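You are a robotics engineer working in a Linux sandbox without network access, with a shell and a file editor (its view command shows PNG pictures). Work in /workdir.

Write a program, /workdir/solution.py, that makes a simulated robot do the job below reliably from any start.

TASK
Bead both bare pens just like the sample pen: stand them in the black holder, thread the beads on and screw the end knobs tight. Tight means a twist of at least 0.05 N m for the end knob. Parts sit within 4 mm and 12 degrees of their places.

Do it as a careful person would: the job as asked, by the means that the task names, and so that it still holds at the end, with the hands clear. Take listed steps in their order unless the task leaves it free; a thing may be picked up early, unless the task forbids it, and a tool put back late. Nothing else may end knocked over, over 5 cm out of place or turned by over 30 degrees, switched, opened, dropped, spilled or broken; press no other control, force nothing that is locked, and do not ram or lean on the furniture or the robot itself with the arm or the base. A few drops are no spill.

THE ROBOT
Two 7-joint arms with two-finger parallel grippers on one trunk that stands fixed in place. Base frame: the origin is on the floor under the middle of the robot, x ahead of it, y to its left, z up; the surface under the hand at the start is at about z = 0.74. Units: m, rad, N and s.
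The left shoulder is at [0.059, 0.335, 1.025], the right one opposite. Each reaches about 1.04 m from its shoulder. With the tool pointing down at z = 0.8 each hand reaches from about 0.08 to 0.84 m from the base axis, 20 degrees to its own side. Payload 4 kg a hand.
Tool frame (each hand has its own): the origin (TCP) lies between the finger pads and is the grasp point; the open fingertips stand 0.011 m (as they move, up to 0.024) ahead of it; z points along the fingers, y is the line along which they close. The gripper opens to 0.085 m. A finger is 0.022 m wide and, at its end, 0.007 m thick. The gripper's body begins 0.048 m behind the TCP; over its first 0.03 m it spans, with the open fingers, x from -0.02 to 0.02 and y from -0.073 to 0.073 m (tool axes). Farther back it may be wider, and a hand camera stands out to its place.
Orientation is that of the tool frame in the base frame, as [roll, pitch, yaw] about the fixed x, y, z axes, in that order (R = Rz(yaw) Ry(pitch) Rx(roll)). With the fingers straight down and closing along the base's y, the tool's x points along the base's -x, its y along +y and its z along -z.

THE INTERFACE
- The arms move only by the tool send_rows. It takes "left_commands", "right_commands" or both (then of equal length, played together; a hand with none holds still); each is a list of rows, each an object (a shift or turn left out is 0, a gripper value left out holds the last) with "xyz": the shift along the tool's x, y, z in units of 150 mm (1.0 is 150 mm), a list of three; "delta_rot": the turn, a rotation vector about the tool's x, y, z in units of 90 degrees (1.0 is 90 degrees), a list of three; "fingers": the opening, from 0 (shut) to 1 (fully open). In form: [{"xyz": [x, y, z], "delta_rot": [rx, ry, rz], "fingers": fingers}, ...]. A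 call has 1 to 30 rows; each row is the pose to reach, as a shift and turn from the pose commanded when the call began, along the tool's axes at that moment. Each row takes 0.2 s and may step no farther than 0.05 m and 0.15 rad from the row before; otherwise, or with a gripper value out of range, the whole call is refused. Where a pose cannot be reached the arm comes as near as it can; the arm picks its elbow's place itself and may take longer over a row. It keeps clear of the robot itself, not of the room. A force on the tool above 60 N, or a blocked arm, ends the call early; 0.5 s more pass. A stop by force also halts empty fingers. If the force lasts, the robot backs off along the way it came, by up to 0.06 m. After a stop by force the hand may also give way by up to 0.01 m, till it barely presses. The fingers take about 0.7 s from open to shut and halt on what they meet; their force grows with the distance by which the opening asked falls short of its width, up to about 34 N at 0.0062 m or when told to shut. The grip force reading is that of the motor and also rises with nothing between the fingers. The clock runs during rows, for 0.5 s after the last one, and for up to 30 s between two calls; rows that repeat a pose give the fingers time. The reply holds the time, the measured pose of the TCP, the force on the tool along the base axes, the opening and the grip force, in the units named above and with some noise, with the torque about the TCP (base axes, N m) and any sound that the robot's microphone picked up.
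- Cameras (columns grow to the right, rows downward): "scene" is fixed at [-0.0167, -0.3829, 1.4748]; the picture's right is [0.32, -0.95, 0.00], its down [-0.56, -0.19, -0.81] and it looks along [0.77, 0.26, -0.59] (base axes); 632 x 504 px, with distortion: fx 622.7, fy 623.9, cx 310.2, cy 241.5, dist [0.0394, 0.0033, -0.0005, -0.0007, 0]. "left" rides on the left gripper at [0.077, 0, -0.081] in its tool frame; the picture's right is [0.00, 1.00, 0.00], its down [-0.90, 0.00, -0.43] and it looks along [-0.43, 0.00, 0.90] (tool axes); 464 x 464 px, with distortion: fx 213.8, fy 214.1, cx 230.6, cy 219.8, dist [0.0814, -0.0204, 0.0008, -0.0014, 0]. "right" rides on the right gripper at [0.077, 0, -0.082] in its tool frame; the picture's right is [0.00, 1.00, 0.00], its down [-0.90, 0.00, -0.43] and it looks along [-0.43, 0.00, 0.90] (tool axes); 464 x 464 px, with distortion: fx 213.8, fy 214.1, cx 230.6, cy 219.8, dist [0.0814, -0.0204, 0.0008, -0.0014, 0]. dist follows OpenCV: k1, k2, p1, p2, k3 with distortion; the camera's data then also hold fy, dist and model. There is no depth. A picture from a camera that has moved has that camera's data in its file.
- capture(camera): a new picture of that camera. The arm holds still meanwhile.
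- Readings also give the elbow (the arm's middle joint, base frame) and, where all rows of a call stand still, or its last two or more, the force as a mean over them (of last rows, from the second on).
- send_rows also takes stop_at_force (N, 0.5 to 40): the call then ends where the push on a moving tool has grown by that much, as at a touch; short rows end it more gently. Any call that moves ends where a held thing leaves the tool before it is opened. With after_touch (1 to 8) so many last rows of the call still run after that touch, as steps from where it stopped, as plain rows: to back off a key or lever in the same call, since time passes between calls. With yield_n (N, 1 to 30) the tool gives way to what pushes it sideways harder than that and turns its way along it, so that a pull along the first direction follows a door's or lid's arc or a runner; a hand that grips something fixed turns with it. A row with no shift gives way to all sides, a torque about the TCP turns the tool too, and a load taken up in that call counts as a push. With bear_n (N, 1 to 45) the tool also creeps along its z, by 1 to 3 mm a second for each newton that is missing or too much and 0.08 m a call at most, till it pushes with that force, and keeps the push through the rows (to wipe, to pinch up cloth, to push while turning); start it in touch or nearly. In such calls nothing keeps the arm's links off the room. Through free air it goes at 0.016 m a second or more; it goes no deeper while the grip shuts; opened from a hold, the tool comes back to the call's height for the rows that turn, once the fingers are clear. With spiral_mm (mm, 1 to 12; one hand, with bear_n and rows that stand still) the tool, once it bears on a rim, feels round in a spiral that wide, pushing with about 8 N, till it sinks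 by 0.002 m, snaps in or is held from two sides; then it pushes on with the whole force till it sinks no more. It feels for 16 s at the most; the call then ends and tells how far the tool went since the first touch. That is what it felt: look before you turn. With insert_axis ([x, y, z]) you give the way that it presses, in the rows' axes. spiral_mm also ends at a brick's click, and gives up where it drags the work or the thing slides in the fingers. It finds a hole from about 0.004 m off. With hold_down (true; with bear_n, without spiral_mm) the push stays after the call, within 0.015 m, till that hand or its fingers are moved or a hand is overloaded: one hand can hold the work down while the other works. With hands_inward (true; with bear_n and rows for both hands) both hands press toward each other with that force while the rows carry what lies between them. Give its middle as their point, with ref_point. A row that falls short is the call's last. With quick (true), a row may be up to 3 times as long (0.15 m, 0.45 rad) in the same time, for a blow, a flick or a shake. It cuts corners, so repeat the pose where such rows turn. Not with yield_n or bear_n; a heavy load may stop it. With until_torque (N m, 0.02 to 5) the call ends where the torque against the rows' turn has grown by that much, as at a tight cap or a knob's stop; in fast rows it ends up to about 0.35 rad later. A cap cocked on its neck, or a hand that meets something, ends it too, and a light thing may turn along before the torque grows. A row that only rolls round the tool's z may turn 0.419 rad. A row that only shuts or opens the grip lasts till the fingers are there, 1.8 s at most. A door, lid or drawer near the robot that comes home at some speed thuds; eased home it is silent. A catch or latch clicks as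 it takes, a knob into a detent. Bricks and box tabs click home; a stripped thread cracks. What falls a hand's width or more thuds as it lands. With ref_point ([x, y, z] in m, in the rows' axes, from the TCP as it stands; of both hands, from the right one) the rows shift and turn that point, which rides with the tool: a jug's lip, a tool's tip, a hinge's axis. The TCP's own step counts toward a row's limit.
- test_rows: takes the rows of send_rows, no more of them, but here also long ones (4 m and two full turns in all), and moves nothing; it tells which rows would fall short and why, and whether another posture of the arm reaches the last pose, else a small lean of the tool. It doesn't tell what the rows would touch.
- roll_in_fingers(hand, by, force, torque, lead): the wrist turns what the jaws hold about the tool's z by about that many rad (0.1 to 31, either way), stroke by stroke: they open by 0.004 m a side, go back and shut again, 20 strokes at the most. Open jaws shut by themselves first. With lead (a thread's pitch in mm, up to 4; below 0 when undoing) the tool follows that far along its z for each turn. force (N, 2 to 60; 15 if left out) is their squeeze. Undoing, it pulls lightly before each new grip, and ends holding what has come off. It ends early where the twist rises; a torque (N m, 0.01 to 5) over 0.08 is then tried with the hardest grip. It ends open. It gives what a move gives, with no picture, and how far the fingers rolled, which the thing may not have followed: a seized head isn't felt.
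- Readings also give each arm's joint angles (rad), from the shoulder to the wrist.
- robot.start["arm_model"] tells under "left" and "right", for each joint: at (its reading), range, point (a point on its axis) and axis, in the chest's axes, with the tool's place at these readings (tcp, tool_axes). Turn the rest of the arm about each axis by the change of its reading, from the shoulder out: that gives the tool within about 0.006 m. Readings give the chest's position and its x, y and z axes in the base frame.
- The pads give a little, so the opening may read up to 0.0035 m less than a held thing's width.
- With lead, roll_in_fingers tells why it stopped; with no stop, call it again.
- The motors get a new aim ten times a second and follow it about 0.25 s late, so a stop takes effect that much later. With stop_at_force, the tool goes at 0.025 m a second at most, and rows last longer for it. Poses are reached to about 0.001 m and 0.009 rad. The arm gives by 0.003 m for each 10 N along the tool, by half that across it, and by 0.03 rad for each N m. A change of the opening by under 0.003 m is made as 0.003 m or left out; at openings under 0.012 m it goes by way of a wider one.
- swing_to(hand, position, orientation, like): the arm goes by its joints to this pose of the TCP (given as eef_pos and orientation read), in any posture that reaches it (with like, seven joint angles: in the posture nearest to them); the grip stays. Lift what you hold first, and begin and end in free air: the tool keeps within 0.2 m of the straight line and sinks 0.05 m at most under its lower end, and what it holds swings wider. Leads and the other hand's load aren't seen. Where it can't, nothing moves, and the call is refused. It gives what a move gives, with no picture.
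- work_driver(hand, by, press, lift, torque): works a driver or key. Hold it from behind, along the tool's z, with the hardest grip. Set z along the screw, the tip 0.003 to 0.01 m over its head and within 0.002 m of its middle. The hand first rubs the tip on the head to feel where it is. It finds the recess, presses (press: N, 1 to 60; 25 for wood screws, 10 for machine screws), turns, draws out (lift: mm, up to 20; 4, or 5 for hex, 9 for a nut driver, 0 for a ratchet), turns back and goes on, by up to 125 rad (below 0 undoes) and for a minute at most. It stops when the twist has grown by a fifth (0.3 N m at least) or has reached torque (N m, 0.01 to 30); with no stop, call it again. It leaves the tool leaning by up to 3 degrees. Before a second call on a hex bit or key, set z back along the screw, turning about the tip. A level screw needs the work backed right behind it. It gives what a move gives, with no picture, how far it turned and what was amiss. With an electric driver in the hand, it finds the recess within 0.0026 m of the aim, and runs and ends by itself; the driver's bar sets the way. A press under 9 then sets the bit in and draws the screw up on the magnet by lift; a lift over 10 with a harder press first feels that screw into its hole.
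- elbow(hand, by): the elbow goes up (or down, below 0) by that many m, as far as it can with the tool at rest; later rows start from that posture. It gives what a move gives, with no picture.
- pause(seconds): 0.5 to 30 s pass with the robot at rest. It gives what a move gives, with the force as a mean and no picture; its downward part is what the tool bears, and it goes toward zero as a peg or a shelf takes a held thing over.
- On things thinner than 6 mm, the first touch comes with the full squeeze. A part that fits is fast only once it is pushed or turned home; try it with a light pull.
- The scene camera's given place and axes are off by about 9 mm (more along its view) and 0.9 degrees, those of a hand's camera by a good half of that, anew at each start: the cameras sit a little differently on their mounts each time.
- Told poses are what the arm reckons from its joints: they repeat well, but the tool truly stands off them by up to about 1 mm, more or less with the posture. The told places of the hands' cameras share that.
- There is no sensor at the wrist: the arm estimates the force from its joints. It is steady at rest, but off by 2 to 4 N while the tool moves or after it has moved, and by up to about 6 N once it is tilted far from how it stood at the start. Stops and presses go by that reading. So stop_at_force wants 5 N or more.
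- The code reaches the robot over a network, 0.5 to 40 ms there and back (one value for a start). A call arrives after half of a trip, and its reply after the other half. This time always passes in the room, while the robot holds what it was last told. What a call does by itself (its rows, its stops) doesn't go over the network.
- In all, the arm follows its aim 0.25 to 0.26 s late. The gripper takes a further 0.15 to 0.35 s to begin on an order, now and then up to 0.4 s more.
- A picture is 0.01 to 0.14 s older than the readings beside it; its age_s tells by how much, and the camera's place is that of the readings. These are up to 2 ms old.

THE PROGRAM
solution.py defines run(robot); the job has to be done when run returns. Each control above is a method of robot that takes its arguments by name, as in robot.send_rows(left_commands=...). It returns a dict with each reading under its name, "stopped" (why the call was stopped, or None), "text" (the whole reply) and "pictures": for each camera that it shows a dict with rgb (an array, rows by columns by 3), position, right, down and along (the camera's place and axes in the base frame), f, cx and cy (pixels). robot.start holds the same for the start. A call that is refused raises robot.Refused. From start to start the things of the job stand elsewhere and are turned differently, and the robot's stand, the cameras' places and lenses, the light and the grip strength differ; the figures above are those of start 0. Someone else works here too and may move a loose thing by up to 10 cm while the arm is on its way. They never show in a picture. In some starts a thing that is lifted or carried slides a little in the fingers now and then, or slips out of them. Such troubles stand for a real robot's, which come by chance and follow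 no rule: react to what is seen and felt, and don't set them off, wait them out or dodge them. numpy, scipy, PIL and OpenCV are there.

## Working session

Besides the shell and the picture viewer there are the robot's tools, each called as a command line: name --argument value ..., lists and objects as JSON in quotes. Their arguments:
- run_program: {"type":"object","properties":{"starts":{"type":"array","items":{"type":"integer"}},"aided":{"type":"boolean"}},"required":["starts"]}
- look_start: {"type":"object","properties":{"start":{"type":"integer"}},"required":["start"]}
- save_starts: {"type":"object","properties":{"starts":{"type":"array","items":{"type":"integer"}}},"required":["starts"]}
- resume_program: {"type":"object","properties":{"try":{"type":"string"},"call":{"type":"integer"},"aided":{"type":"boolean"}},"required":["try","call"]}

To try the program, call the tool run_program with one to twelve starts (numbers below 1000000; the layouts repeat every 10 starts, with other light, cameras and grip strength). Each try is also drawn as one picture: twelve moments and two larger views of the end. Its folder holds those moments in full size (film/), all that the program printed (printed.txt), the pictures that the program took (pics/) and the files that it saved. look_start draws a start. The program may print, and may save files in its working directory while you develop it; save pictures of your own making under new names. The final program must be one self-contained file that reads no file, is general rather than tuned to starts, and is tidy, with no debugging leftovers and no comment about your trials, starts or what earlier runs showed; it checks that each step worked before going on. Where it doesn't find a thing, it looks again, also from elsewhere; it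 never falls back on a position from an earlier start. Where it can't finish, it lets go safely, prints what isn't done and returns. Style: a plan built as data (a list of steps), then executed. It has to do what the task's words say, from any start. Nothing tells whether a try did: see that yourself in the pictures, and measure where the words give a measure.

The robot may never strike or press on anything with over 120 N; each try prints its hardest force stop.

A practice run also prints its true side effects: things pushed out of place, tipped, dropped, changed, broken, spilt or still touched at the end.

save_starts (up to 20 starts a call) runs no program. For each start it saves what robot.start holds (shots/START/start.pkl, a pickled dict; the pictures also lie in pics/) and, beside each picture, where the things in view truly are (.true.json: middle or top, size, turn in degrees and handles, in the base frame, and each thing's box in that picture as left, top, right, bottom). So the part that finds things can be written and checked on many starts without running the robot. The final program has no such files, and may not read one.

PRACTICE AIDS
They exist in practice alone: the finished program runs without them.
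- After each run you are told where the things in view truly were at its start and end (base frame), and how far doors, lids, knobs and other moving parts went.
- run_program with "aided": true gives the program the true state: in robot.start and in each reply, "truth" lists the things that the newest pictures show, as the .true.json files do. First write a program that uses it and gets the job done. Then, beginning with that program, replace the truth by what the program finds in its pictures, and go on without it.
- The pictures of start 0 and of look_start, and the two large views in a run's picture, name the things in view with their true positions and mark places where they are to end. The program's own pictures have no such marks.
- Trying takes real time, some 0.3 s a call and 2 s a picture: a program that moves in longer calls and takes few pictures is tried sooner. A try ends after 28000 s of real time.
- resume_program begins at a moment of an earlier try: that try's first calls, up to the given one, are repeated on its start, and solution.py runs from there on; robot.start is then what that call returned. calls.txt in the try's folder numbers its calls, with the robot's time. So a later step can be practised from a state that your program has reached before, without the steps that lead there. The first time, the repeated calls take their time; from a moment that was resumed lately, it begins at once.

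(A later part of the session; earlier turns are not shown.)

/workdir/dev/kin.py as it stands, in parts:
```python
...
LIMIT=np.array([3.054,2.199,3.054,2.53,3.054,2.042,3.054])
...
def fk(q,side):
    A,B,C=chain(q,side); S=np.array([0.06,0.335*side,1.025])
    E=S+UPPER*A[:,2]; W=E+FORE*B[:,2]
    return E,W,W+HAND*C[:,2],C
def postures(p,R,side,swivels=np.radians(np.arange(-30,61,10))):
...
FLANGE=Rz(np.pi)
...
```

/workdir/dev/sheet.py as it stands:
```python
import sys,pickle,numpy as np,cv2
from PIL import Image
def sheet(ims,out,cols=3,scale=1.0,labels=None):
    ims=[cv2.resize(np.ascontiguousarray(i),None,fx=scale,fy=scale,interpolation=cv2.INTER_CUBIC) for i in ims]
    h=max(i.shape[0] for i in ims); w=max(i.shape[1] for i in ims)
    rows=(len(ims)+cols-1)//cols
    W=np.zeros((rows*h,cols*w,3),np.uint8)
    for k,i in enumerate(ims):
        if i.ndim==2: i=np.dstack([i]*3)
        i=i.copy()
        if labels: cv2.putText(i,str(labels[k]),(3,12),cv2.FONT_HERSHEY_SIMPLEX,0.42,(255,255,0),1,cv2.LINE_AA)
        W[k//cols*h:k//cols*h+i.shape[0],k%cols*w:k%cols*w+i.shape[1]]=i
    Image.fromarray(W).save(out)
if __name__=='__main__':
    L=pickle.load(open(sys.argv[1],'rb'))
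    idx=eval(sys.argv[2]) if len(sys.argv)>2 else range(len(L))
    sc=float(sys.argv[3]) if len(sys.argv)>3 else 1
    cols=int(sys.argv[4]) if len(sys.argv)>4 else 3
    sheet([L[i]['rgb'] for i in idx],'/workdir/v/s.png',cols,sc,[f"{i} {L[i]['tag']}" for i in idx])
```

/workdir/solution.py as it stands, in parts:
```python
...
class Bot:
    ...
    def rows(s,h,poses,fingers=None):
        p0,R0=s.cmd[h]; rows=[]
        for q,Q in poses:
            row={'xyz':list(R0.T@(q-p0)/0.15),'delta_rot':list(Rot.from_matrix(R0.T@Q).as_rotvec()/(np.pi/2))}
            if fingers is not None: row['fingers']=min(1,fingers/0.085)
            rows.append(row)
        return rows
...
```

```bash
cd /workdir; cat > dev/base2.py <<'EOF'
import numpy as np, cv2, pickle, time
from scipy.spatial.transform import Rotation as Rot
np.set_printoptions(precision=4,suppress=True,linewidth=170)
D=np.pi/180
def Rz(a): c,s=np.cos(a),np.sin(a); return np.array([[c,-s,0],[s,c,0],[0,0,1.]])
def Ry(a): c,s=np.cos(a),np.sin(a); return np.array([[c,0,s],[0,1.,0],[-s,0,c]])
def Rx(a): c,s=np.cos(a),np.sin(a); return np.array([[1.,0,0],[0,c,-s],[0,s,c]])
def att(az,tilt,roll=0.): return Rz(az*D)@Ry(-tilt*D)@Rx(roll*D)@np.diag([1.,-1.,-1.])
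def rv(R): return Rot.from_matrix(R).as_rotvec()
def rm(v): return Rot.from_rotvec(v).as_matrix()
CAM=np.array([0.077,0,-0.081]); Z=np.array([0,0,1.])
EOF
sed -n '1,/^FLANGE/p' dev/kin.py >> dev/base2.py
cat >> dev/base2.py <<'EOF'
def best(p,R,side):
    c=[(0.5*(sw-0.2)**2+0.15*q[4]**2+0.03*q[6]**2+20*np.sum(np.maximum(0,np.abs(q)-LIMIT+0.3)**2),q) for sw,q in postures(p,R,side)]
    return min(c,key=lambda x:x[0]) if c else (1e9,None)
class Bot:
    def __init__(s,robot):
        s.r=robot; s.last=dict(robot.start); s.log=[]
        s.left=Arm(s,'left'); s.right=Arm(s,'right')
    def upd(s,rep):
        s.last.update(rep)
        x=[l for l in rep['text'].split('\n') if not l.startswith(('left_','right_','chest','left joints','right joints','clock','taken'))]
        if x: print('  TXT',x)
        return rep
    def snap(s,c,tag=''):
        rep=s.upd(s.r.capture(camera=c))
        pic=dict(rep['pictures'][c]); pic['tag']=tag; pic['cam']=c
        pic['state']={k:v for k,v in s.last.items() if k not in('pictures','text','arm_model')}
        s.log.append(pic); return pic
    def save(s,name='log.pkl'): pickle.dump(s.log,open(name,'wb'))
    def tr(s,*names):
        print('   ',' | '.join(f"{t['name']} {t['centre']} {t['yaw']} {t['tilt']}" for t in s.last.get('truth',[]) if any(n in t['name'] for n in names)))
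class Arm:
    def __init__(s,bot,name): s.b=bot; s.n=name; s.side=1 if name=='left' else -1; s.goal=s.pose()
    def pose(s): L=s.b.last; return np.array(L[s.n+'_eef_pos']),Rot.from_euler('xyz',L[s.n+'_orientation']).as_matrix()
    def q(s): return np.array(s.b.last[s.n+'_joint angles'])
    def play(s,poses,fingers=None,**kw):
        s.goal=poses[-1]; base=s.pose()
        while poses:
            ch,poses=poses[:30],poses[30:]
            p0,R0=base; rows=[]
            for q,Q in ch:
                row={'xyz':list(R0.T@(q-p0)/0.15),'delta_rot':list(rv(R0.T@Q)/(np.pi/2))}
                if fingers is not None: row['fingers']=min(1,fingers/0.085)
                rows.append(row)
            rep=s.b.upd(s.b.r.send_rows(**{s.n+'_commands':rows},**kw)); base=ch[-1]
            if rep['stopped']: break
        e=np.linalg.norm(s.pose()[0]-s.goal[0])
        if e>0.003: print('ERR',e)
        return rep
    def move(s,p,R=None,fingers=None,step=0.04,rstep=0.13,hold=0,ref=(0,0,0),**kw):
        ref=np.array(ref,float); p0,R0=s.pose(); p0=p0+R0@ref; p=np.array(p,float)
        R=s.goal[1] if R is None else R; v=rv(R0.T@R)
        n=max(1,int(np.ceil(max(np.linalg.norm(p-p0)/step,np.linalg.norm(v)/rstep))))
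        poses=[]
        for i in range(1,n+1):
            Q=R0@rm(v*i/n); poses.append((p0+(p-p0)*i/n-Q@ref,Q))
        return s.play(poses+[poses[-1]]*hold,fingers,**kw)
    def travel(s,p,R,ref=(0,0,0),fingers=None,hold=0):
        p=np.array(p,float)-R@np.array(ref,float); c,q1=best(p,R,s.side); q0=s.q(); p0,R0=s.pose()
        def at(t):
            _,_,T,C=fk(q0+(q1-q0)*t,s.side); return T,C@FLANGE
        T0,C0=at(0); dp=p0-T0; dv=rv(C0.T@R0)
        fine=[]
        for t in np.linspace(0,1,201):
            T,C=at(t); T=T+dp*(1-t); T[2]=max(T[2],p0[2]+(p[2]-p0[2])*t); fine.append((T,C@rm(dv*(1-t))))
        cost=np.r_[0,np.cumsum([max(np.linalg.norm(a[0]-b[0])/0.042,np.linalg.norm(rv(a[1].T@b[1]))/0.125) for a,b in zip(fine,fine[1:])])]
        n=max(1,int(np.ceil(cost[-1]))); poses=[fine[np.abs(cost-cost[-1]*i/n).argmin()] for i in range(1,n)]+[(p,R)]*(1+hold)
        t=s.b.last['clock']; rep=s.play(poses,fingers)
        print('travel',s.n,round(c,2),np.round(q1,2),np.round(s.q()-q1,2),n,round(s.b.last['clock']-t,1))
        return rep
    def grip(s,w,n=1): return s.b.upd(s.b.r.send_rows(**{s.n+'_commands':[{'fingers':min(1,w/0.085)}]*n}))
    def snap(s,tag=''): return s.b.snap(s.n,tag)
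    def show(s,tag=''):
        L=s.b.last; h=s.n
        print(tag,'err',np.round((s.pose()[0]-s.goal[0])*1000,1),np.round(rv(s.pose()[1]@s.goal[1].T),3),'F',L[h+'_ft_force'],'T',L[h+'_wrist_torque'],'w',L[h+'_width'],L[h+'_grasp_force'])
def look(target,R,dist,off=18*D):
    return np.array(target)-R@(CAM+dist*np.array([-np.sin(off),0,np.cos(off)]))
EOF
cat > dev/e4.py <<'EOF'
def run(robot):
    b=Bot(robot); a=b.right
    b.left.travel([0.5,0.45,1.0],att(0,10))
    u=np.array([0.035,0.999,0]); G=(0,0,0.014)
    for x,sock in ((0.6215,[0.823,0.0144,0.792]),(0.6755,[0.837,-0.0644,0.792])):
        for attempt in range(3):
            r=a.travel([x,0.0,0.93],att(-92,-30),ref=G,fingers=0.028); a.snap('high')
            c=np.array(min([t for t in b.last['truth'] if t['name']=='bare pen'],key=lambda t:abs(t['centre'][0]-x))['centre'])
            g=c+u*0.022
            a.move(g+[0,0,0.03],ref=G,hold=1)
            a.move(g,ref=G,stop_at_force=8); a.show('at')
            a.grip(0); a.show('shut')
            r=a.move(g+[0,0,0.03],ref=G,step=0.01)
            if not r['stopped']: r=a.move(g+[0,0,0.15],ref=G); a.snap('up'); b.tr('bare')
            if not r['stopped']: break
            a.move(g+[0,0,0.17],ref=G,fingers=0.028)
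        S=np.array(sock)
        a.travel(S+[-0.05,0,0.12],att(20,60),ref=G)
        a.move(S+[0,0,0.053+0.02],ref=G,hold=1); a.show('over'); a.snap('over'); b.tr('bare','holder')
        for z in (0.0,-0.01,-0.02,-0.03,-0.035,-0.04):
            r=a.move(S+[0,0,0.053+z],ref=G,stop_at_force=10,hold=1); a.show(f'in {z}')
            if r['stopped']: break
        a.snap('in'); b.tr('bare','holder')
        r=a.grip(0.03); a.snap('open'); b.tr('bare','holder')
        p,R=a.pose(); a.move(p-R[:,2]*0.06); a.snap('back'); b.snap('scene'); b.tr('bare','holder')
        a.move(p-R[:,2]*0.06+[-0.06,0,0.12])
    b.save()
EOF
cat dev/base2.py dev/e4.py > solution.py
```

```text
(no output)
```

run_program --starts '[0]' --aided true

```text
start 0: the program ran to its end; ended at 66 s after 50 calls; force stops 0; side effects: none; picture: runs/007_start0/film.png
truly, at the start (base frame, m): pen holder middle [0.83, -0.025, 0.77], turned 100.0 degrees; bare pen middle [0.621, -0.008, 0.772], turned -2.0 degrees; purple rhinestone bead middle [0.765, 0.101, 0.756], turned 57.0 degrees; silver spacer middle [0.741, 0.217, 0.761], turned 178.0 degrees; pearl bead middle [0.653, -0.175, 0.761], turned 165.0 degrees; gold spacer middle [0.625, 0.122, 0.761], turned 178.0 degrees; teal rhinestone bead middle [0.611, -0.325, 0.748], turned 110.0 degrees; bare pen middle [0.675, -0.009, 0.772], turned -2.0 degrees; purple rhinestone bead middle [0.616, 0.296, 0.748], turned -53.0 degrees; silver spacer middle [0.727, -0.239, 0.761], turned 178.0 degrees; pearl bead middle [0.722, 0.088, 0.756], turned 131.0 degrees; gold spacer middle [0.671, -0.237, 0.761], turned 178.0 degrees; teal rhinestone bead middle [0.698, 0.177, 0.761], turned 93.0 degrees; end knob middle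 [0.687, -0.14, 0.761], turned 134.0 degrees; end knob middle [0.546, 0.083, 0.748], turned -150.0 degrees; pink rhinestone bead middle [0.684, 0.218, 0.765], turned 178.0 degrees
truly, at the end (base frame, m): pen holder middle [0.83, -0.025, 0.77], turned 100.0 degrees; bare pen middle [0.823, 0.014, 0.829], turned 20.0 degrees; purple rhinestone bead middle [0.765, 0.101, 0.756], turned 57.0 degrees; silver spacer middle [0.741, 0.217, 0.761], turned 178.0 degrees; pearl bead middle [0.653, -0.175, 0.761], turned 165.0 degrees; gold spacer middle [0.624, 0.122, 0.761], turned 178.0 degrees; teal rhinestone bead middle [0.611, -0.325, 0.748], turned 110.0 degrees; bare pen middle [0.837, -0.064, 0.829], turned 20.0 degrees; purple rhinestone bead middle [0.616, 0.296, 0.748], turned -53.0 degrees; silver spacer middle [0.727, -0.239, 0.761], turned 178.0 degrees; pearl bead middle [0.721, 0.088, 0.756], turned 131.0 degrees; gold spacer middle [0.67, -0.237, 0.761], turned 178.0 degrees; teal rhinestone bead middle [0.698, 0.177, 0.761], turned 93.0 degrees; end knob middle [0.687, -0.14, 0.761], turned 134.0 degrees; end knob middle [0.546, 0.083, 0.748], turned -150.0 degrees; blue rhinestone bead middle [0.73, -0.141, 0.765], turned 178.0 degrees
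3.5, 2.2] T [0.0, 0.39, 0.63] w 0.0108 34.1
in -0.03 err [ 0.3 -0.4  1.1] [-0.003  0.     0.   ] F [4.9, -2.3, 2.1] T [0.01, 0.27, 0.52] w 0.0108 33.7
in -0.035 err [ 0.2 -0.5  0.2] [-0.002  0.001 -0.001] F [5.3, -2.3, 3.6] T [-0.03, 0.45, 0.45] w 0.0108 33.8
in -0.04 err [ 0.1 -0.4  1.7] [ 0.005 -0.002 -0.003] F [5.4, -2.7, 5.3] T [-0.2, 0.51, 0.42] w 0.0108 33.5
    pen holder [0.83, -0.025, 0.77] 100.0 0 | bare pen [0.822, 0.014, 0.829] 20.0 0 | bare pen [0.676, -0.01, 0.772] -2.0 90
    pen holder [0.83, -0.025, 0.77] 100.0 0 | bare pen [0.823, 0.015, 0.829] 20.0 0 | bare pen [0.676, -0.01, 0.772] -2.0 90
    pen holder [0.83, -0.025, 0.77] 100.0 0 | bare pen [0.823, 0.014, 0.829] 20.0 0 | bare pen [0.676, -0.01, 0.772] -2.0 90
travel right 0.12 [ 0.19  0.91 -0.21  0.92 -0.35  1.16 -1.8 ] [ 0.14 -0.01  0.38  0.   -0.32  0.09  0.15] 19 4.5
at err [-0.1  0.2  0.7] [-0.003  0.003  0.001] F [1.4, -0.5, 0.5] T [0.07, 0.12, 0.19] w 0.0272 0.1
shut err [-0.1  0.1  0.8] [-0.003  0.003  0.001] F [1.3, -1.0, 0.9] T [0.11, 0.11, 0.19] w 0.0108 34.1
    bare pen [0.823, 0.014, 0.829] 20.0 0 | bare pen [0.675, -0.009, 0.922] 66.0 90
travel right 0.02 [ 0.21  0.81 -0.24  1.68 -0.29 -0.4   0.4 ] [ 0.11 -0.01  0.19  0.01  0.23  0.01 -0.32] 20 4.7
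over err [0.3 0.1 0.4] [-0.001 -0.001  0.004] F [1.8, -2.8, 1.3] T [-0.11, 0.27, 0.55] w 0.0108 33.6
    pen holder [0.83, -0.025, 0.77] 100.0 0 | bare pen [0.823, 0.014, 0.829] 20.0 0 | bare pen [0.837, -0.064, 0.887] 20.0 0
in 0.0 err [-0.8 -0.5 -0.2] [-0.002  0.001  0.004] F [1.7, -0.5, 3.7] T [-0.23, 0.7, 0.3] w 0.0108 34.0
in -0.01 err [-0.1  0.6 -0.3] [ 0.004  0.002 -0.003] F [1.9, -2.3, 1.5] T [0.02, 0.43, 0.56] w 0.0108 33.9
in -0.02 err [ 0.4 -0.2 -0.2] [ 0.004  0.004 -0.001] F [-0.2, -0.2, 1.7] T [-0.27, 0.27, 0.0] w 0.0108 34.2
in -0.03 err [ 0.5 -0.1  0.4] [-0.004  0.001 -0.003] F [1.1, -2.0, 2.8] T [-0.15, 0.46, 0.38] w 0.0108 33.7
in -0.035 err [-0.3  0.1 -0.3] [-0.001 -0.007  0.008] F [0.9, -1.4, 3.4] T [-0.23, 0.52, 0.27] w 0.0108 33.7
in -0.04 err [ 0.5 -0.1  2.3] [-0.004 -0.001 -0.002] F [1.8, -0.9, 4.6] T [-0.28, 0.48, 0.26] w 0.0108 34.4
    pen holder [0.83, -0.025, 0.77] 100.0 0 | bare pen [0.823, 0.014, 0.829] 20.0 0 | bare pen [0.837, -0.064, 0.829] 20.0 0
    pen holder [0.83, -0.025, 0.77] 100.0 0 | bare pen [0.823, 0.014, 0.829] 20.0 0 | bare pen [0.837, -0.064, 0.829] 20.0 0
    pen holder [0.83, -0.025, 0.77] 100.0 0 | bare pen [0.823, 0.014, 0.829] 20.0 0 | bare pen [0.837, -0.064, 0.829] 20.0 0
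```

```bash
cd /workdir; cat > dev/e5.py <<'EOF'
def run(robot):
    b=Bot(robot); a=b.left
    b.right.travel([0.5,-0.45,1.0],att(0,10),fingers=0.085)
    G=np.array([-0.006,0,0.0185]); T=np.array([0.823,0.0144,0.904])
    for c,az,w in (([0.616,0.296,0.748],0,0.019),([0.741,0.217,0.761],-15,0.015)):
        c=np.array(c)
        a.travel(c+[0,0,0.08],att(az,39),ref=G,fingers=0.034); 
        a.move(c+[0,0,0.025],ref=G,hold=1); a.snap('above')
        a.move(c,ref=G,stop_at_force=8,hold=1); a.show('at'); a.snap('at')
        a.grip(0); a.show('shut'); a.snap('shut')
        a.move(c+[0,0,0.03],ref=G,step=0.01); 
        a.move(c+[-0.03,0,0.20],ref=G); a.snap('up'); b.tr('purple','silver')
        a.travel(T+[-0.04,0,0.04],att(-22,39),ref=G); a.snap('near')
        a.move(T+[-0.02,0,0.015],ref=G,hold=1); a.snap('near')
        a.move(T+[0,0,0.012],ref=G,hold=1); a.move(T+[0,0,0.012],ref=G,hold=1); a.show('over'); a.snap('over'); b.tr('purple','silver','bare')
        for z in (0.004,-0.004,-0.02,-0.04):
            r=a.move(T+[0,0,z],ref=G,stop_at_force=6,hold=1); a.show(f'in {z}'); a.snap('in'); b.tr('purple','silver','bare')
            if r['stopped']: break
        a.grip(0.03); a.snap('open'); b.tr('purple','silver','bare')
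        p,R=a.pose(); a.move(p-R[:,2]*0.04); a.move(p-R[:,2]*0.04+[-0.05,0.03,0.08])
    b.save()
EOF
cat dev/base2.py dev/e5.py > solution.py
```

```text
(no output)
```

resume_program --try "007_start0" --call 50 --aided true

```text
start 0: the program ran to its end; ended at 115 s after 59 calls; force stops 0; side effects: none; picture: runs/008_start0/film.png
truly, at the start (base frame, m): pen holder middle [0.83, -0.025, 0.77], turned 100.0 degrees; bare pen middle [0.621, -0.008, 0.772], turned -2.0 degrees; purple rhinestone bead middle [0.765, 0.101, 0.756], turned 57.0 degrees; silver spacer middle [0.741, 0.217, 0.761], turned 178.0 degrees; pearl bead middle [0.653, -0.175, 0.761], turned 165.0 degrees; gold spacer middle [0.625, 0.122, 0.761], turned 178.0 degrees; teal rhinestone bead middle [0.611, -0.325, 0.748], turned 110.0 degrees; bare pen middle [0.675, -0.009, 0.772], turned -2.0 degrees; purple rhinestone bead middle [0.616, 0.296, 0.748], turned -53.0 degrees; silver spacer middle [0.727, -0.239, 0.761], turned 178.0 degrees; pearl bead middle [0.722, 0.088, 0.756], turned 131.0 degrees; gold spacer middle [0.671, -0.237, 0.761], turned 178.0 degrees; teal rhinestone bead middle [0.698, 0.177, 0.761], turned 93.0 degrees; end knob middle [0.687, -0.14, 0.761], turned 134.0 degrees; end knob middle [0.546, 0.083, 0.748], turned -150.0 degrees; pink rhinestone bead middle [0.684, 0.218, 0.765], turned 178.0 degrees
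truly, at the end (base frame, m): pen holder middle [0.83, -0.025, 0.77], turned 100.0 degrees; bare pen middle [0.823, 0.015, 0.829], turned 20.0 degrees; purple rhinestone bead middle [0.765, 0.101, 0.756], turned 57.0 degrees; silver spacer middle [0.822, 0.014, 0.852], turned -174.0 degrees; pearl bead middle [0.653, -0.175, 0.761], turned 165.0 degrees; gold spacer middle [0.624, 0.122, 0.761], turned 178.0 degrees; teal rhinestone bead middle [0.611, -0.325, 0.748], turned 110.0 degrees; bare pen middle [0.837, -0.064, 0.829], turned 20.0 degrees; purple rhinestone bead middle [0.822, 0.015, 0.84], turned -85.0 degrees; silver spacer middle [0.727, -0.239, 0.761], turned 178.0 degrees; pearl bead middle [0.721, 0.088, 0.756], turned 131.0 degrees; gold spacer middle [0.67, -0.237, 0.761], turned 178.0 degrees; teal rhinestone bead middle [0.698, 0.177, 0.761], turned 93.0 degrees; end knob middle [0.687, -0.14, 0.761], turned 134.0 degrees; end knob middle [0.546, 0.083, 0.748], turned -150.0 degrees; sample pen middle [0.826, 0.157, 0.833], turned -92.0 degrees
silver spacer [0.709, 0.217, 0.962] 179.0 0 | purple rhinestone bead [0.823, 0.014, 0.84] -85.0 0 | silver spacer [0.727, -0.239, 0.761] 178.0 0
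travel left 0.02 [ 0.43  0.79  0.    1.17  0.06  0.5  -0.09] [ 0.03 -0.    0.08  0.01 -0.11 -0.    0.07] 6 1.8
over err [ 0.2  0.8 -1. ] [ 0.002  0.001 -0.001] F [-1.4, -0.2, -1.0] T [0.05, -0.2, 0.18] w 0.0144 34.1
    bare pen [0.823, 0.015, 0.829] 20.0 0 | purple rhinestone bead [0.765, 0.101, 0.756] 57.0 0 | silver spacer [0.823, 0.015, 0.915] 172.0 1 | bare pen [0.837, -0.064, 0.829] 20.0 0 | purple rhinestone bead [0.823, 0.014, 0.84] -85.0 0 | silver spacer [0.727, -0.239, 0.761] 178.0 0
in 0.004 err [ 0.4 -0.3  0.8] [ 0.002  0.001 -0.001] F [-1.2, -0.7, -0.7] T [0.07, -0.09, 0.23] w 0.0144 33.9
    bare pen [0.823, 0.015, 0.829] 20.0 0 | purple rhinestone bead [0.765, 0.101, 0.756] 57.0 0 | silver spacer [0.823, 0.014, 0.909] 172.0 1 | bare pen [0.837, -0.064, 0.829] 20.0 0 | purple rhinestone bead [0.823, 0.014, 0.84] -85.0 0 | silver spacer [0.727, -0.239, 0.761] 178.0 0
in -0.004 err [-0.7 -0.3 -1. ] [ 0.002  0.001 -0.001] F [-1.0, -1.2, -0.6] T [0.01, -0.01, 0.5] w 0.0144 33.8
    bare pen [0.823, 0.015, 0.829] 20.0 0 | purple rhinestone bead [0.765, 0.101, 0.756] 57.0 0 | silver spacer [0.822, 0.014, 0.899] 172.0 1 | bare pen [0.837, -0.064, 0.829] 20.0 0 | purple rhinestone bead [0.823, 0.014, 0.84] -85.0 0 | silver spacer [0.727, -0.239, 0.761] 178.0 0
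in -0.02 err [-0.   0.5  0.5] [-0.007 -0.003 -0.002] F [-0.7, -1.1, 0.4] T [0.14, 0.08, 0.47] w 0.0144 34.2
    bare pen [0.823, 0.015, 0.829] 20.0 0 | purple rhinestone bead [0.765, 0.101, 0.756] 57.0 0 | silver spacer [0.823, 0.015, 0.885] 172.0 0 | bare pen [0.837, -0.064, 0.829] 20.0 0 | purple rhinestone bead [0.823, 0.014, 0.84] -85.0 0 | silver spacer [0.727, -0.239, 0.761] 178.0 0
in -0.04 err [-0.  -0.1 -0.6] [0.002 0.001 0.006] F [-1.4, -1.4, 0.7] T [0.22, -0.02, 0.41] w 0.0144 33.9
    bare pen [0.823, 0.015, 0.829] 20.0 0 | purple rhinestone bead [0.765, 0.101, 0.756] 57.0 0 | silver spacer [0.823, 0.014, 0.864] 172.0 1 | bare pen [0.837, -0.064, 0.829] 20.0 0 | purple rhinestone bead [0.823, 0.014, 0.84] -85.0 0 | silver spacer [0.727, -0.239, 0.761] 178.0 0
    bare pen [0.823, 0.015, 0.829] 20.0 0 | purple rhinestone bead [0.765, 0.101, 0.756] 57.0 0 | silver spacer [0.822, 0.014, 0.852] -174.0 0 | bare pen [0.837, -0.064, 0.829] 20.0 0 | purple rhinestone bead [0.822, 0.015, 0.84] -85.0 0 | silver spacer [0.727, -0.239, 0.761] 178.0 0
```

```bash
cd /workdir; python3 -c "
import sys; sys.path.insert(0,'dev')
from sheet import *
L=pickle.load(open('runs/008_start0/log.pkl','rb'))
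idx=[0,2,4,5,6,7,8,10,12,14,16,17,18,19,20,23]
sheet([L[i]['rgb'][170:330,150:310] for i in idx],'v/s.png',8,1.45,[f'{i} '+L[i]['tag'] for i in idx])
"
```

```text
(no output)
```

View /workdir/v/s.png

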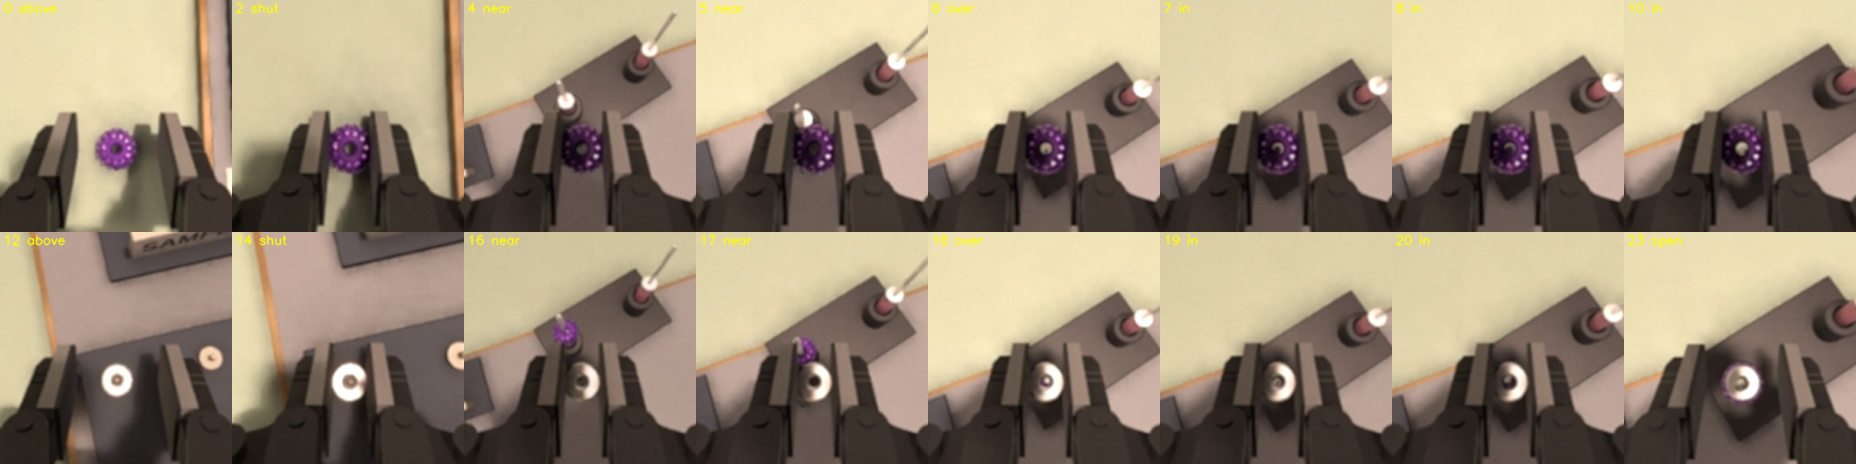

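```bash
cd /workdir; cat > dev/e6.py <<'EOF'
def run(robot):
    b=Bot(robot); a=b.left
    G=np.array([-0.006,0,0.0185]); T=np.array([0.823,0.0144,0.904])
    for c,az,nm,offs,zr in (([0.7215,0.088,0.756],-15,'pearl',(0.003,0.0022,0.0015,0.0008,0),-0.03),([0.6245,0.122,0.761],-15,'gold',(0.003,0.0022,0.0015,0.0008,0),-0.02),([0.698,0.177,0.761],15,'teal',(0,),-0.012)):
        c=np.array(c)
        a.travel(c+[0,0,0.08],att(az,39),ref=G,fingers=0.030); 
        a.move(c+[0,0,0.025],ref=G,hold=1); a.snap('above')
        a.move(c,ref=G,stop_at_force=8,hold=1); a.show('at')
        a.grip(0); a.show('shut'); a.snap('shut')
        a.move(c+[0,0,0.03],ref=G,step=0.01); 
        a.move(c+[-0.03,0,0.20],ref=G)
        a.travel(T+[-0.02,0,0.03],att(-22,39),ref=G); a.snap('near')
        for o in offs:
            o=np.array([o,0,0])
            a.move(T+o+[0,0,0.012],ref=G,hold=1); a.move(T+o+[0,0,0.012],ref=G,hold=1); a.show(f'over {o}'); a.snap('over')
            r=a.move(T+o+[0,0,-0.006],ref=G,stop_at_force=6,step=0.002,hold=1); a.show('in'); a.snap('in'); b.tr(nm,'bare','holder')
            if not r['stopped']: break
        a.move(T+[0,0,zr],ref=G,stop_at_force=6)
        a.grip(0.03); a.snap('open'); b.tr(nm)
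        p,R=a.pose(); a.move(p-R[:,2]*0.04); a.move(p-R[:,2]*0.04+[-0.05,0.03,0.08])
    c=np.array([0.546,0.083,0.748])
    a.travel(c+[0,0,0.08],att(-25,39),ref=G,fingers=0.030); 
    a.move(c+[0,0,0.025],ref=G,hold=1); a.snap('above')
    a.move(c,ref=G,stop_at_force=8,hold=1); a.show('at')
    a.grip(0); a.show('shut'); a.snap('shut')
    a.move(c+[0,0,0.03],ref=G,step=0.01); 
    a.move(c+[0,0,0.20],ref=G)
    a.travel(T+[-0.02,0,0.03],att(-22,39),ref=G); a.snap('near'); b.tr('knob')
    a.move(T+[0,0,0.012],ref=G,hold=1); a.move(T+[0,0,0.012],ref=G,hold=1); a.snap('over'); b.tr('knob')
    b.right.travel([0.74,-0.10,0.93],att(50,80),fingers=0.085); b.right.snap('side')
    b.save()
EOF
cat dev/base2.py dev/e6.py > solution.py; tail -1 runs/008_start0/calls.txt
```

```text
109 115.5 s send_rows
```

resume_program --try "008_start0" --call 109 --aided true

```text
start 0: the program ran to its end; ended at 211 s after 90 calls; force stops 0; side effects: pn knob is still touched; picture: runs/009_start0/film.png
truly, at the start (base frame, m): pen holder middle [0.83, -0.025, 0.77], turned 100.0 degrees; bare pen middle [0.621, -0.008, 0.772], turned -2.0 degrees; purple rhinestone bead middle [0.765, 0.101, 0.756], turned 57.0 degrees; silver spacer middle [0.741, 0.217, 0.761], turned 178.0 degrees; pearl bead middle [0.653, -0.175, 0.761], turned 165.0 degrees; gold spacer middle [0.625, 0.122, 0.761], turned 178.0 degrees; teal rhinestone bead middle [0.611, -0.325, 0.748], turned 110.0 degrees; bare pen middle [0.675, -0.009, 0.772], turned -2.0 degrees; purple rhinestone bead middle [0.616, 0.296, 0.748], turned -53.0 degrees; silver spacer middle [0.727, -0.239, 0.761], turned 178.0 degrees; pearl bead middle [0.722, 0.088, 0.756], turned 131.0 degrees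; gold spacer middle [0.671, -0.237, 0.761], turned 178.0 degrees; teal rhinestone bead middle [0.698, 0.177, 0.761], turned 93.0 degrees; end knob middle [0.687, -0.14, 0.761], turned 134.0 degrees; end knob middle [0.546, 0.083, 0.748], turned -150.0 degrees; pink rhinestone bead middle [0.684, 0.218, 0.765], turned 178.0 degrees
truly, at the end (base frame, m): pen holder middle [0.83, -0.025, 0.77], turned 100.0 degrees; bare pen middle [0.822, 0.015, 0.829], turned 20.0 degrees; purple rhinestone bead middle [0.765, 0.101, 0.756], turned 57.0 degrees; silver spacer middle [0.821, 0.015, 0.852], turned -173.0 degrees; pearl bead middle [0.653, -0.175, 0.761], turned 165.0 degrees; gold spacer middle [0.821, 0.015, 0.877], turned -176.0 degrees; teal rhinestone bead middle [0.611, -0.325, 0.748], turned 110.0 degrees; bare pen middle [0.837, -0.064, 0.829], turned 20.0 degrees; purple rhinestone bead middle [0.821, 0.015, 0.84], turned -84.0 degrees; silver spacer middle [0.727, -0.239, 0.761], turned 178.0 degrees; pearl bead middle [0.821, 0.016, 0.865], turned 136.0 degrees; gold spacer middle [0.67, -0.237, 0.761], turned 178.0 degrees; teal rhinestone bead middle [0.82, 0.015, 0.889], turned 49.0 degrees; end knob middle [0.687, -0.14, 0.761], turned 134.0 degrees; end knob middle [0.823, 0.014, 0.915], turned -147.0 degrees; sample pen middle [0.826, 0.157, 0.833], turned -92.0 degrees
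  pen holder [0.83, -0.025, 0.77] 100.0 0 | bare pen [0.823, 0.015, 0.829] 20.0 1 | gold spacer [0.825, 0.014, 0.908] 177.0 2 | bare pen [0.837, -0.064, 0.829] 20.0 0
over [0.0008 0.     0.    ] err [-0.2 -0.9  0.7] [ 0.004 -0.003 -0.008] F [-0.2, -0.1, -1.1] T [0.05, -0.12, 0.3] w 0.014 34.4
in err [ 0.4 -0.1 -0.3] [ 0.003 -0.003  0.003] F [-1.3, -1.3, -0.8] T [0.0, 0.01, 0.38] w 0.014 33.4
    pen holder [0.83, -0.025, 0.77] 100.0 0 | bare pen [0.823, 0.015, 0.829] 20.0 0 | gold spacer [0.823, 0.015, 0.898] 177.0 3 | bare pen [0.837, -0.064, 0.829] 20.0 0
    gold spacer [0.822, 0.016, 0.877] -176.0 1
travel left 0.22 [ 0.75  0.79  0.49  1.68  0.45  0.22 -1.16] [ 0.1   0.03  0.2   0.02 -0.71 -0.02  0.66] 6 1.9
at err [ 0.3 -0.5 -0.4] [-0.003 -0.006 -0.   ] F [-1.3, -0.4, -1.5] T [0.39, -0.21, 0.25] w 0.0301 0.1
shut err [ 0.7 -0.6 -0.1] [-0.002 -0.004 -0.001] F [-0.8, 0.1, -1.5] T [0.34, -0.15, 0.06] w 0.0176 33.3
travel left 0.02 [ 0.42  0.84  0.    1.09  0.04  0.52 -0.06] [ 0.1  -0.    0.23  0.02 -0.35  0.    0.25] 6 2.5
over [0 0 0] err [-0.  -0.6 -0.5] [ 0.001 -0.002  0.003] F [-1.3, -0.7, -0.9] T [-0.03, -0.01, 0.29] w 0.0176 34.2
  TXT ["stopped in row 7 (left hand): the force on the tool changed by as much as was asked; the commanded pose now lies on the row's line, as far along as the tool got"]
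ERR 0.013362148466057792
in err [ 0.6  0.3 13.3] [ 0.001 -0.001  0.002] F [-1.2, -0.7, -0.7] T [-0.03, -0.13, 0.13] w 0.0176 33.8
    pen holder [0.83, -0.025, 0.77] 100.0 0 | bare pen [0.823, 0.014, 0.829] 20.0 0 | teal rhinestone bead [0.611, -0.325, 0.748] 110.0 0 | bare pen [0.837, -0.064, 0.829] 20.0 0 | teal rhinestone bead [0.823, 0.015, 0.912] 55.0 0
    teal rhinestone bead [0.611, -0.325, 0.748] 110.0 0 | teal rhinestone bead [0.82, 0.015, 0.889] 49.0 1
travel left 0.02 [ 0.5   0.57 -0.    2.18 -0.14 -0.3   0.08] [-0.09  0.   -0.09  0.   -0.09 -0.01  0.13] 7 2.7
at err [0.  0.7 0.2] [ 0.     0.004 -0.001] F [-0.6, 0.3, 0.4] T [-0.22, -0.03, 0.33] w 0.0304 0.0
shut err [0.  0.7 0.2] [ 0.     0.004 -0.001] F [-0.4, 0.4, 0.5] T [-0.22, 0.01, 0.29] w 0.0157 33.7
travel left 0.02 [ 0.42  0.84  0.    1.09  0.04  0.52 -0.06] [ 0.1  -0.    0.25  0.01 -0.35  0.02  0.23] 7 2.7
    end knob [0.687, -0.14, 0.761] 134.0 0 | end knob [0.803, 0.015, 0.934] -146.0 0
    end knob [0.687, -0.14, 0.761] 134.0 0 | end knob [0.823, 0.014, 0.915] -147.0 0
travel right 0.16 [-0.13  0.97 -0.21  1.72  1.04 -0.99 -0.29] [-0.48  0.38 -0.89 -0.02 -0.03  0.66  0.63] 15 4.3
```

```bash
cd /workdir; grep -v travel runs/009_start0/printed.txt | head -44 | sed -e 's/pen holder \[0.83, -0.025, 0.77\] 100.0 0 |//; s/| bare pen \[0.837, -0.064, 0.829\] 20.0 0//; s/| pearl bead \[0.653.*165.0 0//; s/; the commanded.*//; s/T \[.*//' | grep -v ERR | cut -c1-150; python3 -c "
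import sys; sys.path.insert(0,'dev')
from sheet import *
L=pickle.load(open('runs/009_start0/log.pkl','rb'))
idx=[i for i in range(len(L)) if L[i]['tag'] in('over','shut','near')][-16:]
ims=[L[i]['rgb'][190:330,165:295] for i in idx]
sheet(ims,'v/s.png',8,1.8,[f'{i} '+L[i]['tag'] for i in idx])
sheet([L[-1]['rgb'][0:330,100:400]],'v/t.png',1,2.5)
"
```

```text
at err [0.8 0.3 3.6] [ 0.004 -0.001  0.005] F [-3.9, -1.3, 3.0] 
shut err [2.2 1.4 4.1] [ 0.005 -0.007  0.007] F [-2.5, 1.8, 4.4] 
over [0.003 0.    0.   ] err [-0.1 -0.2  0.5] [-0.001 -0.003 -0.003] F [-2.0, -1.8, -0.6] 
in err [-0.5  0.6 -0.8] [-0.001 -0.003 -0.003] F [-0.3, -0.1, -1.2] 
     bare pen [0.823, 0.015, 0.829] 20.0 1   | pearl bead [0.824, 0.016, 0.894] 135.0 5
    pearl bead [0.653, -0.175, 0.761] 165.0 0 | pearl bead [0.822, 0.016, 0.865] 136.0 1
at err [ 0.6 -0.1 -0.1] [-0.001  0.    -0.002] F [-0.8, -1.5, -0.4] 
shut err [ 0.7 -0.1  0. ] [-0.    -0.    -0.001] F [-0.7, -1.5, -0.4] 
over [0.003 0.    0.   ] err [ 0.5 -0.4 -0.1] [ 0.    -0.     0.005] F [-1.7, -0.7, -0.2] 
  TX
in err [ 0.2 -1.1  9.5] [ 0.001 -0.006 -0.005] F [-1.2, -1.2, -0.3] 
     bare pen [0.822, 0.015, 0.829] 20.0 1 | gold spacer [0.826, 0.014, 0.908] 176.0 2 
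over [0.0022 0.     0.    ] err [-0.7  0.2  0.1] [-0.002 -0.001  0.003] F [-1.2, 0.0, -1.8] 
  TX
in err [1.  0.3 9.5] [ 0.001 -0.008 -0.007] F [-0.5, -0.1, -0.2] 
     bare pen [0.822, 0.015, 0.829] 20.0 1 | gold spacer [0.826, 0.015, 0.908] 176.0 2 
over [0.0015 0.     0.    ] err [ 0.2  0.3 -0.6] [-0.001  0.     0.003] F [-1.1, -1.2, -1.9] 
  TX
in err [ 1.  -0.3  9.4] [-0.003 -0.01   0.004] F [-0.6, -1.0, 0.1] 
     bare pen [0.823, 0.015, 0.829] 20.0 1 | gold spacer [0.825, 0.014, 0.908] 177.0 2 
over [0.0008 0.     0.    ] err [-0.2 -0.9  0.7] [ 0.004 -0.003 -0.008] F [-0.2, -0.1, -1.1] 
in err [ 0.4 -0.1 -0.3] [ 0.003 -0.003  0.003] F [-1.3, -1.3, -0.8] 
     bare pen [0.823, 0.015, 0.829] 20.0 0 | gold spacer [0.823, 0.015, 0.898] 177.0 3 
    gold spacer [0.822, 0.016, 0.877] -176.0 1
at err [ 0.3 -0.5 -0.4] [-0.003 -0.006 -0.   ] F [-1.3, -0.4, -1.5] 
shut err [ 0.7 -0.6 -0.1] [-0.002 -0.004 -0.001] F [-0.8, 0.1, -1.5] 
over [0 0 0] err [-0.  -0.6 -0.5] [ 0.001 -0.002  0.003] F [-1.3, -0.7, -0.9] 
  TX
in err [ 0.6  0.3 13.3] [ 0.001 -0.001  0.002] F [-1.2, -0.7, -0.7] 
     bare pen [0.823, 0.014, 0.829] 20.0 0 | teal rhinestone bead [0.611, -0.325, 0.748] 110.0 0  | teal rhinestone bead [0.823, 0.015, 0.912] 55.0 0
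    teal rhinestone bead [0.611, -0.325, 0.748] 110.0 0 | teal rhinestone bead [0.82, 0.015, 0.889] 49.0 1
at err [0.  0.7 0.2] [ 0.     0.004 -0.001] F [-0.6, 0.3, 0.4] 
shut err [0.  0.7 0.2] [ 0.     0.004 -0.001] F [-0.4, 0.4, 0.5] 
    end knob [0.687, -0.14, 0.761] 134.0 0 | end knob [0.803, 0.015, 0.934] -146.0 0
    end knob [0.687, -0.14, 0.761] 134.0 0 | end knob [0.823, 0.014, 0.915] -147.0 0
```

View /workdir/v/s.png

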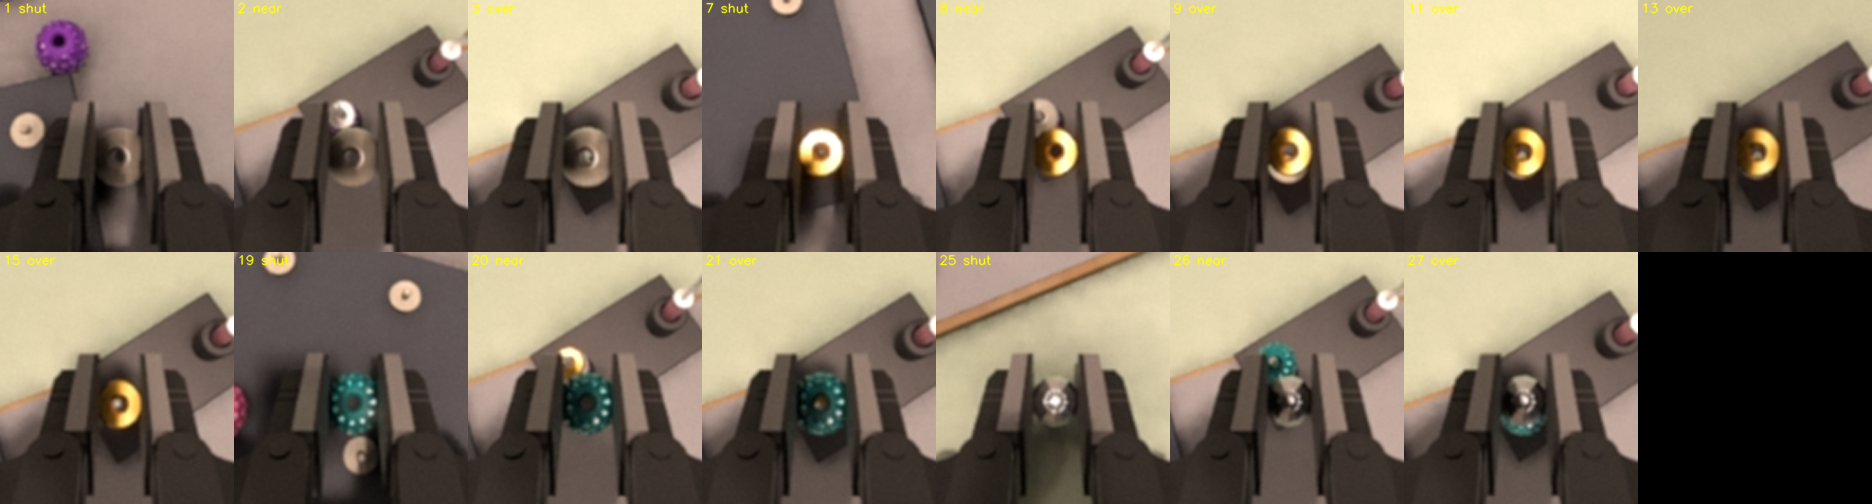

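View /workdir/v/t.png

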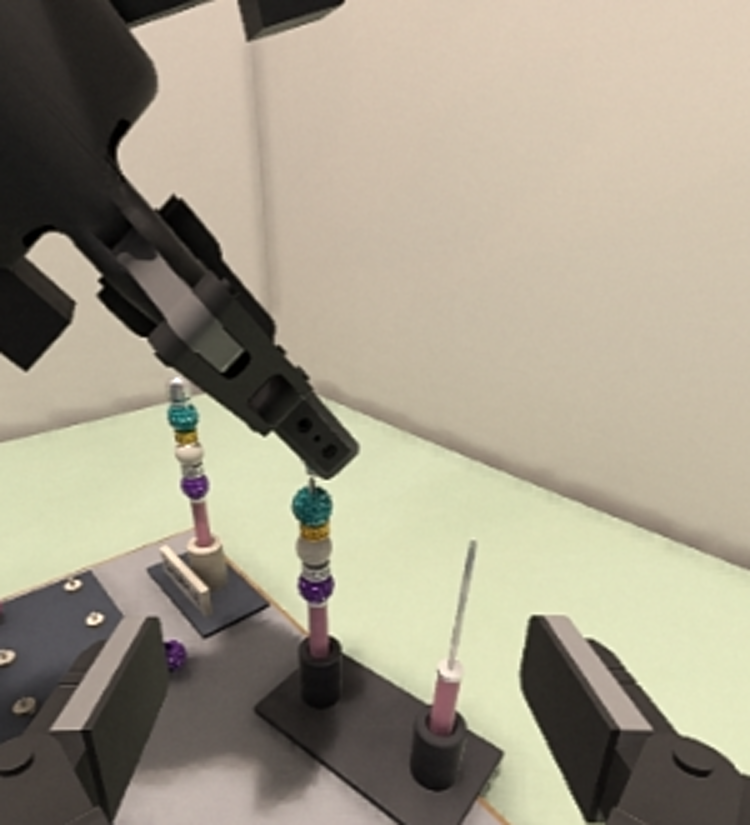

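```bash
cd /workdir; cat > dev/e7.py <<'EOF'
def run(robot):
    b=Bot(robot); a=b.left
    G=np.array([-0.006,0,0.0185]); T=np.array([0.8208,0.0152,0.904])
    def tr():
        b.right.snap('side'); 
        print('     ',[ (t['name'][:4],t['centre'],t['yaw'],t['tilt']) for t in b.last['truth'] if t['name'] in('end knob','bare pen','pen holder','teal rhinestone bead') and abs(t['centre'][0]-0.825)<0.01 and t['centre'][1]>-0.03])
    def arc(c,a0,a1,dz=0,**kw):
        n=int(np.ceil(abs(a1-a0)/7.0)); P=[]
        for i in range(1,n+1):
            R=att(a0+(a1-a0)*i/n,39); P.append((c+[0,0,dz*i/n]-R@G,R))
        return a.play(P,**kw)
    arc(T+[0,0,0.012],-22,5); a.move(T+[0,0,0.012],ref=G); a.show('over'); tr()
    r=a.move(T+[0,0,0.001],ref=G,stop_at_force=6,step=0.002); a.show('down'); tr()
    for k in range(8):
        p,R=a.pose(); c=p+R@G; print('z',c[2]); c[:2]=T[:2]
        arc(c,5,-50,dz=-0.0003); a.show('turned'); tr(); print(a.q())
        a.grip(0.026); arc(c,-50,5); a.grip(0); a.show('back')
    b.save()
EOF
cat dev/base2.py dev/e7.py > solution.py; tail -1 runs/009_start0/calls.txt
```

```text
199 211.1 s capture
```

resume_program --try "009_start0" --call 199 --aided true

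```text
start 0: the program ran to its end; ended at 268 s after 45 calls; force stops 0; side effects: none; picture: runs/010_start0/film.png
truly, at the start (base frame, m): pen holder middle [0.83, -0.025, 0.77], turned 100.0 degrees; bare pen middle [0.621, -0.008, 0.772], turned -2.0 degrees; purple rhinestone bead middle [0.765, 0.101, 0.756], turned 57.0 degrees; silver spacer middle [0.741, 0.217, 0.761], turned 178.0 degrees; pearl bead middle [0.653, -0.175, 0.761], turned 165.0 degrees; gold spacer middle [0.625, 0.122, 0.761], turned 178.0 degrees; teal rhinestone bead middle [0.611, -0.325, 0.748], turned 110.0 degrees; bare pen middle [0.675, -0.009, 0.772], turned -2.0 degrees; purple rhinestone bead middle [0.616, 0.296, 0.748], turned -53.0 degrees; silver spacer middle [0.727, -0.239, 0.761], turned 178.0 degrees; pearl bead middle [0.722, 0.088, 0.756], turned 131.0 degrees; gold spacer middle [0.671, -0.237, 0.761], turned 178.0 degrees; teal rhinestone bead middle [0.698, 0.177, 0.761], turned 93.0 degrees; end knob middle [0.687, -0.14, 0.761], turned 134.0 degrees; end knob middle [0.546, 0.083, 0.748], turned -150.0 degrees; pink rhinestone bead middle [0.684, 0.218, 0.765], turned 178.0 degrees
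truly, at the end (base frame, m): pen holder middle [0.83, -0.025, 0.77], turned 100.0 degrees; bare pen middle [0.823, 0.013, 0.829], turned 17.0 degrees; purple rhinestone bead middle [0.765, 0.101, 0.756], turned 57.0 degrees; silver spacer middle [0.824, 0.013, 0.852], turned -172.0 degrees; pearl bead middle [0.653, -0.175, 0.761], turned 165.0 degrees; gold spacer middle [0.824, 0.012, 0.877], turned 174.0 degrees; teal rhinestone bead middle [0.611, -0.325, 0.748], turned 110.0 degrees; bare pen middle [0.837, -0.064, 0.829], turned 20.0 degrees; purple rhinestone bead middle [0.824, 0.013, 0.84], turned -88.0 degrees; silver spacer middle [0.727, -0.239, 0.761], turned 178.0 degrees; pearl bead middle [0.824, 0.012, 0.865], turned 131.0 degrees; gold spacer middle [0.67, -0.237, 0.761], turned 178.0 degrees; teal rhinestone bead middle [0.824, 0.011, 0.889], turned 39.0 degrees; end knob middle [0.687, -0.14, 0.761], turned 134.0 degrees; end knob middle [0.666, 0.083, 0.756], turned -142.0 degrees; sample pen middle [0.826, 0.157, 0.833], turned -92.0 degrees
 -1.3] T [-0.12, -0.13, 0.03] w 0.0 26.9
z 0.911984500427072
turned err [-0.  -0.9  0.6] [-0.005  0.002  0.001] F [-1.6, 0.1, -0.9] T [-0.1, -0.22, 0.24] w 0.0 27.2
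      [('pen ', [0.83, -0.025, 0.77], 100.0, 0), ('bare', [0.823, 0.013, 0.829], 17.0, 1), ('teal', [0.823, 0.011, 0.889], 40.0, 1)]
[ 0.183  0.991 -0.173  0.869 -0.358  0.754  0.827]
back err [ 0.2  0.1 -1. ] [ 0.001  0.006 -0.009] F [-1.8, 0.3, -0.7] T [0.22, -0.15, -0.16] w 0.0 28.1
z 0.9109075558214424
turned err [-0.2 -0.5  0.6] [-0.001 -0.004  0.007] F [-0.6, -1.6, -1.5] T [0.09, -0.3, 0.22] w 0.0 27.4
      [('pen ', [0.83, -0.025, 0.77], 100.0, 0), ('bare', [0.823, 0.013, 0.829], 17.0, 1), ('teal', [0.823, 0.011, 0.889], 40.0, 1)]
[ 0.173  0.99  -0.208  0.883 -0.312  0.731  0.805]
back err [ 0.3  0.5 -0.2] [-0.     0.002 -0.004] F [-1.9, -0.5, -0.3] T [0.21, 0.08, 0.18] w 0.0 27.3
z 0.9107351895988841
turned err [-0.1 -0.3  1.5] [-0.003 -0.001  0.001] F [-0.8, -1.5, -0.2] T [0.2, -0.15, 0.34] w 0.0 26.9
      [('pen ', [0.83, -0.025, 0.77], 100.0, 0), ('bare', [0.823, 0.013, 0.829], 17.0, 1), ('teal', [0.823, 0.011, 0.889], 40.0, 1)]
[ 0.169  0.991 -0.211  0.878 -0.316  0.74   0.812]
back err [-0.1  0.5  0.1] [ 0.006 -0.001 -0.002] F [-2.7, 0.4, -1.6] T [0.04, -0.37, 0.05] w 0.0 27.0
z 0.910856531300025
turned err [0.2 0.2 0.8] [-0.001  0.003 -0.005] F [-1.9, -1.9, -0.9] T [-0.01, -0.22, 0.17] w 0.0 27.1
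      [('pen ', [0.83, -0.025, 0.77], 100.0, 0), ('bare', [0.823, 0.013, 0.829], 17.0, 1), ('teal', [0.823, 0.011, 0.889], 40.0, 1)]
[ 0.175  0.995 -0.197  0.864 -0.325  0.756  0.817]
back err [-0.5  0.  -0. ] [-0.001  0.002  0.001] F [-0.5, -0.9, -0.7] T [0.16, 0.04, 0.22] w 0.0 27.6
z 0.9108352066634169
turned err [0.5 0.4 0.5] [ 0.001 -0.001  0.002] F [-1.2, -0.8, -0.1] T [0.2, -0.02, 0.11] w 0.0 26.6
      [('pen ', [0.83, -0.025, 0.77], 100.0, 0), ('bare', [0.823, 0.013, 0.829], 17.0, 1), ('teal', [0.824, 0.011, 0.889], 39.0, 1)]
[ 0.18   0.991 -0.185  0.871 -0.337  0.747  0.819]
back err [-0.4  0.5  0.6] [-0.001 -0.003  0.001] F [-1.0, 0.3, -0.9] T [0.3, -0.08, 0.06] w 0.0 27.1
z 0.9114701788709019
turned err [-0.1 -0.4 -0. ] [0.002 0.003 0.001] F [-1.0, -0.7, -1.1] T [-0.03, -0.23, 0.18] w 0.0 27.0
      [('pen ', [0.83, -0.025, 0.77], 100.0, 0), ('bare', [0.823, 0.013, 0.829], 17.0, 1), ('teal', [0.824, 0.011, 0.889], 39.0, 1)]
[ 0.173  0.995 -0.206  0.867 -0.311  0.752  0.803]
back err [ 0.1  0.3 -0. ] [-0.005 -0.002 -0.002] F [-2.5, 0.3, -1.7] T [0.24, -0.44, 0.03] w 0.0 27.3
```

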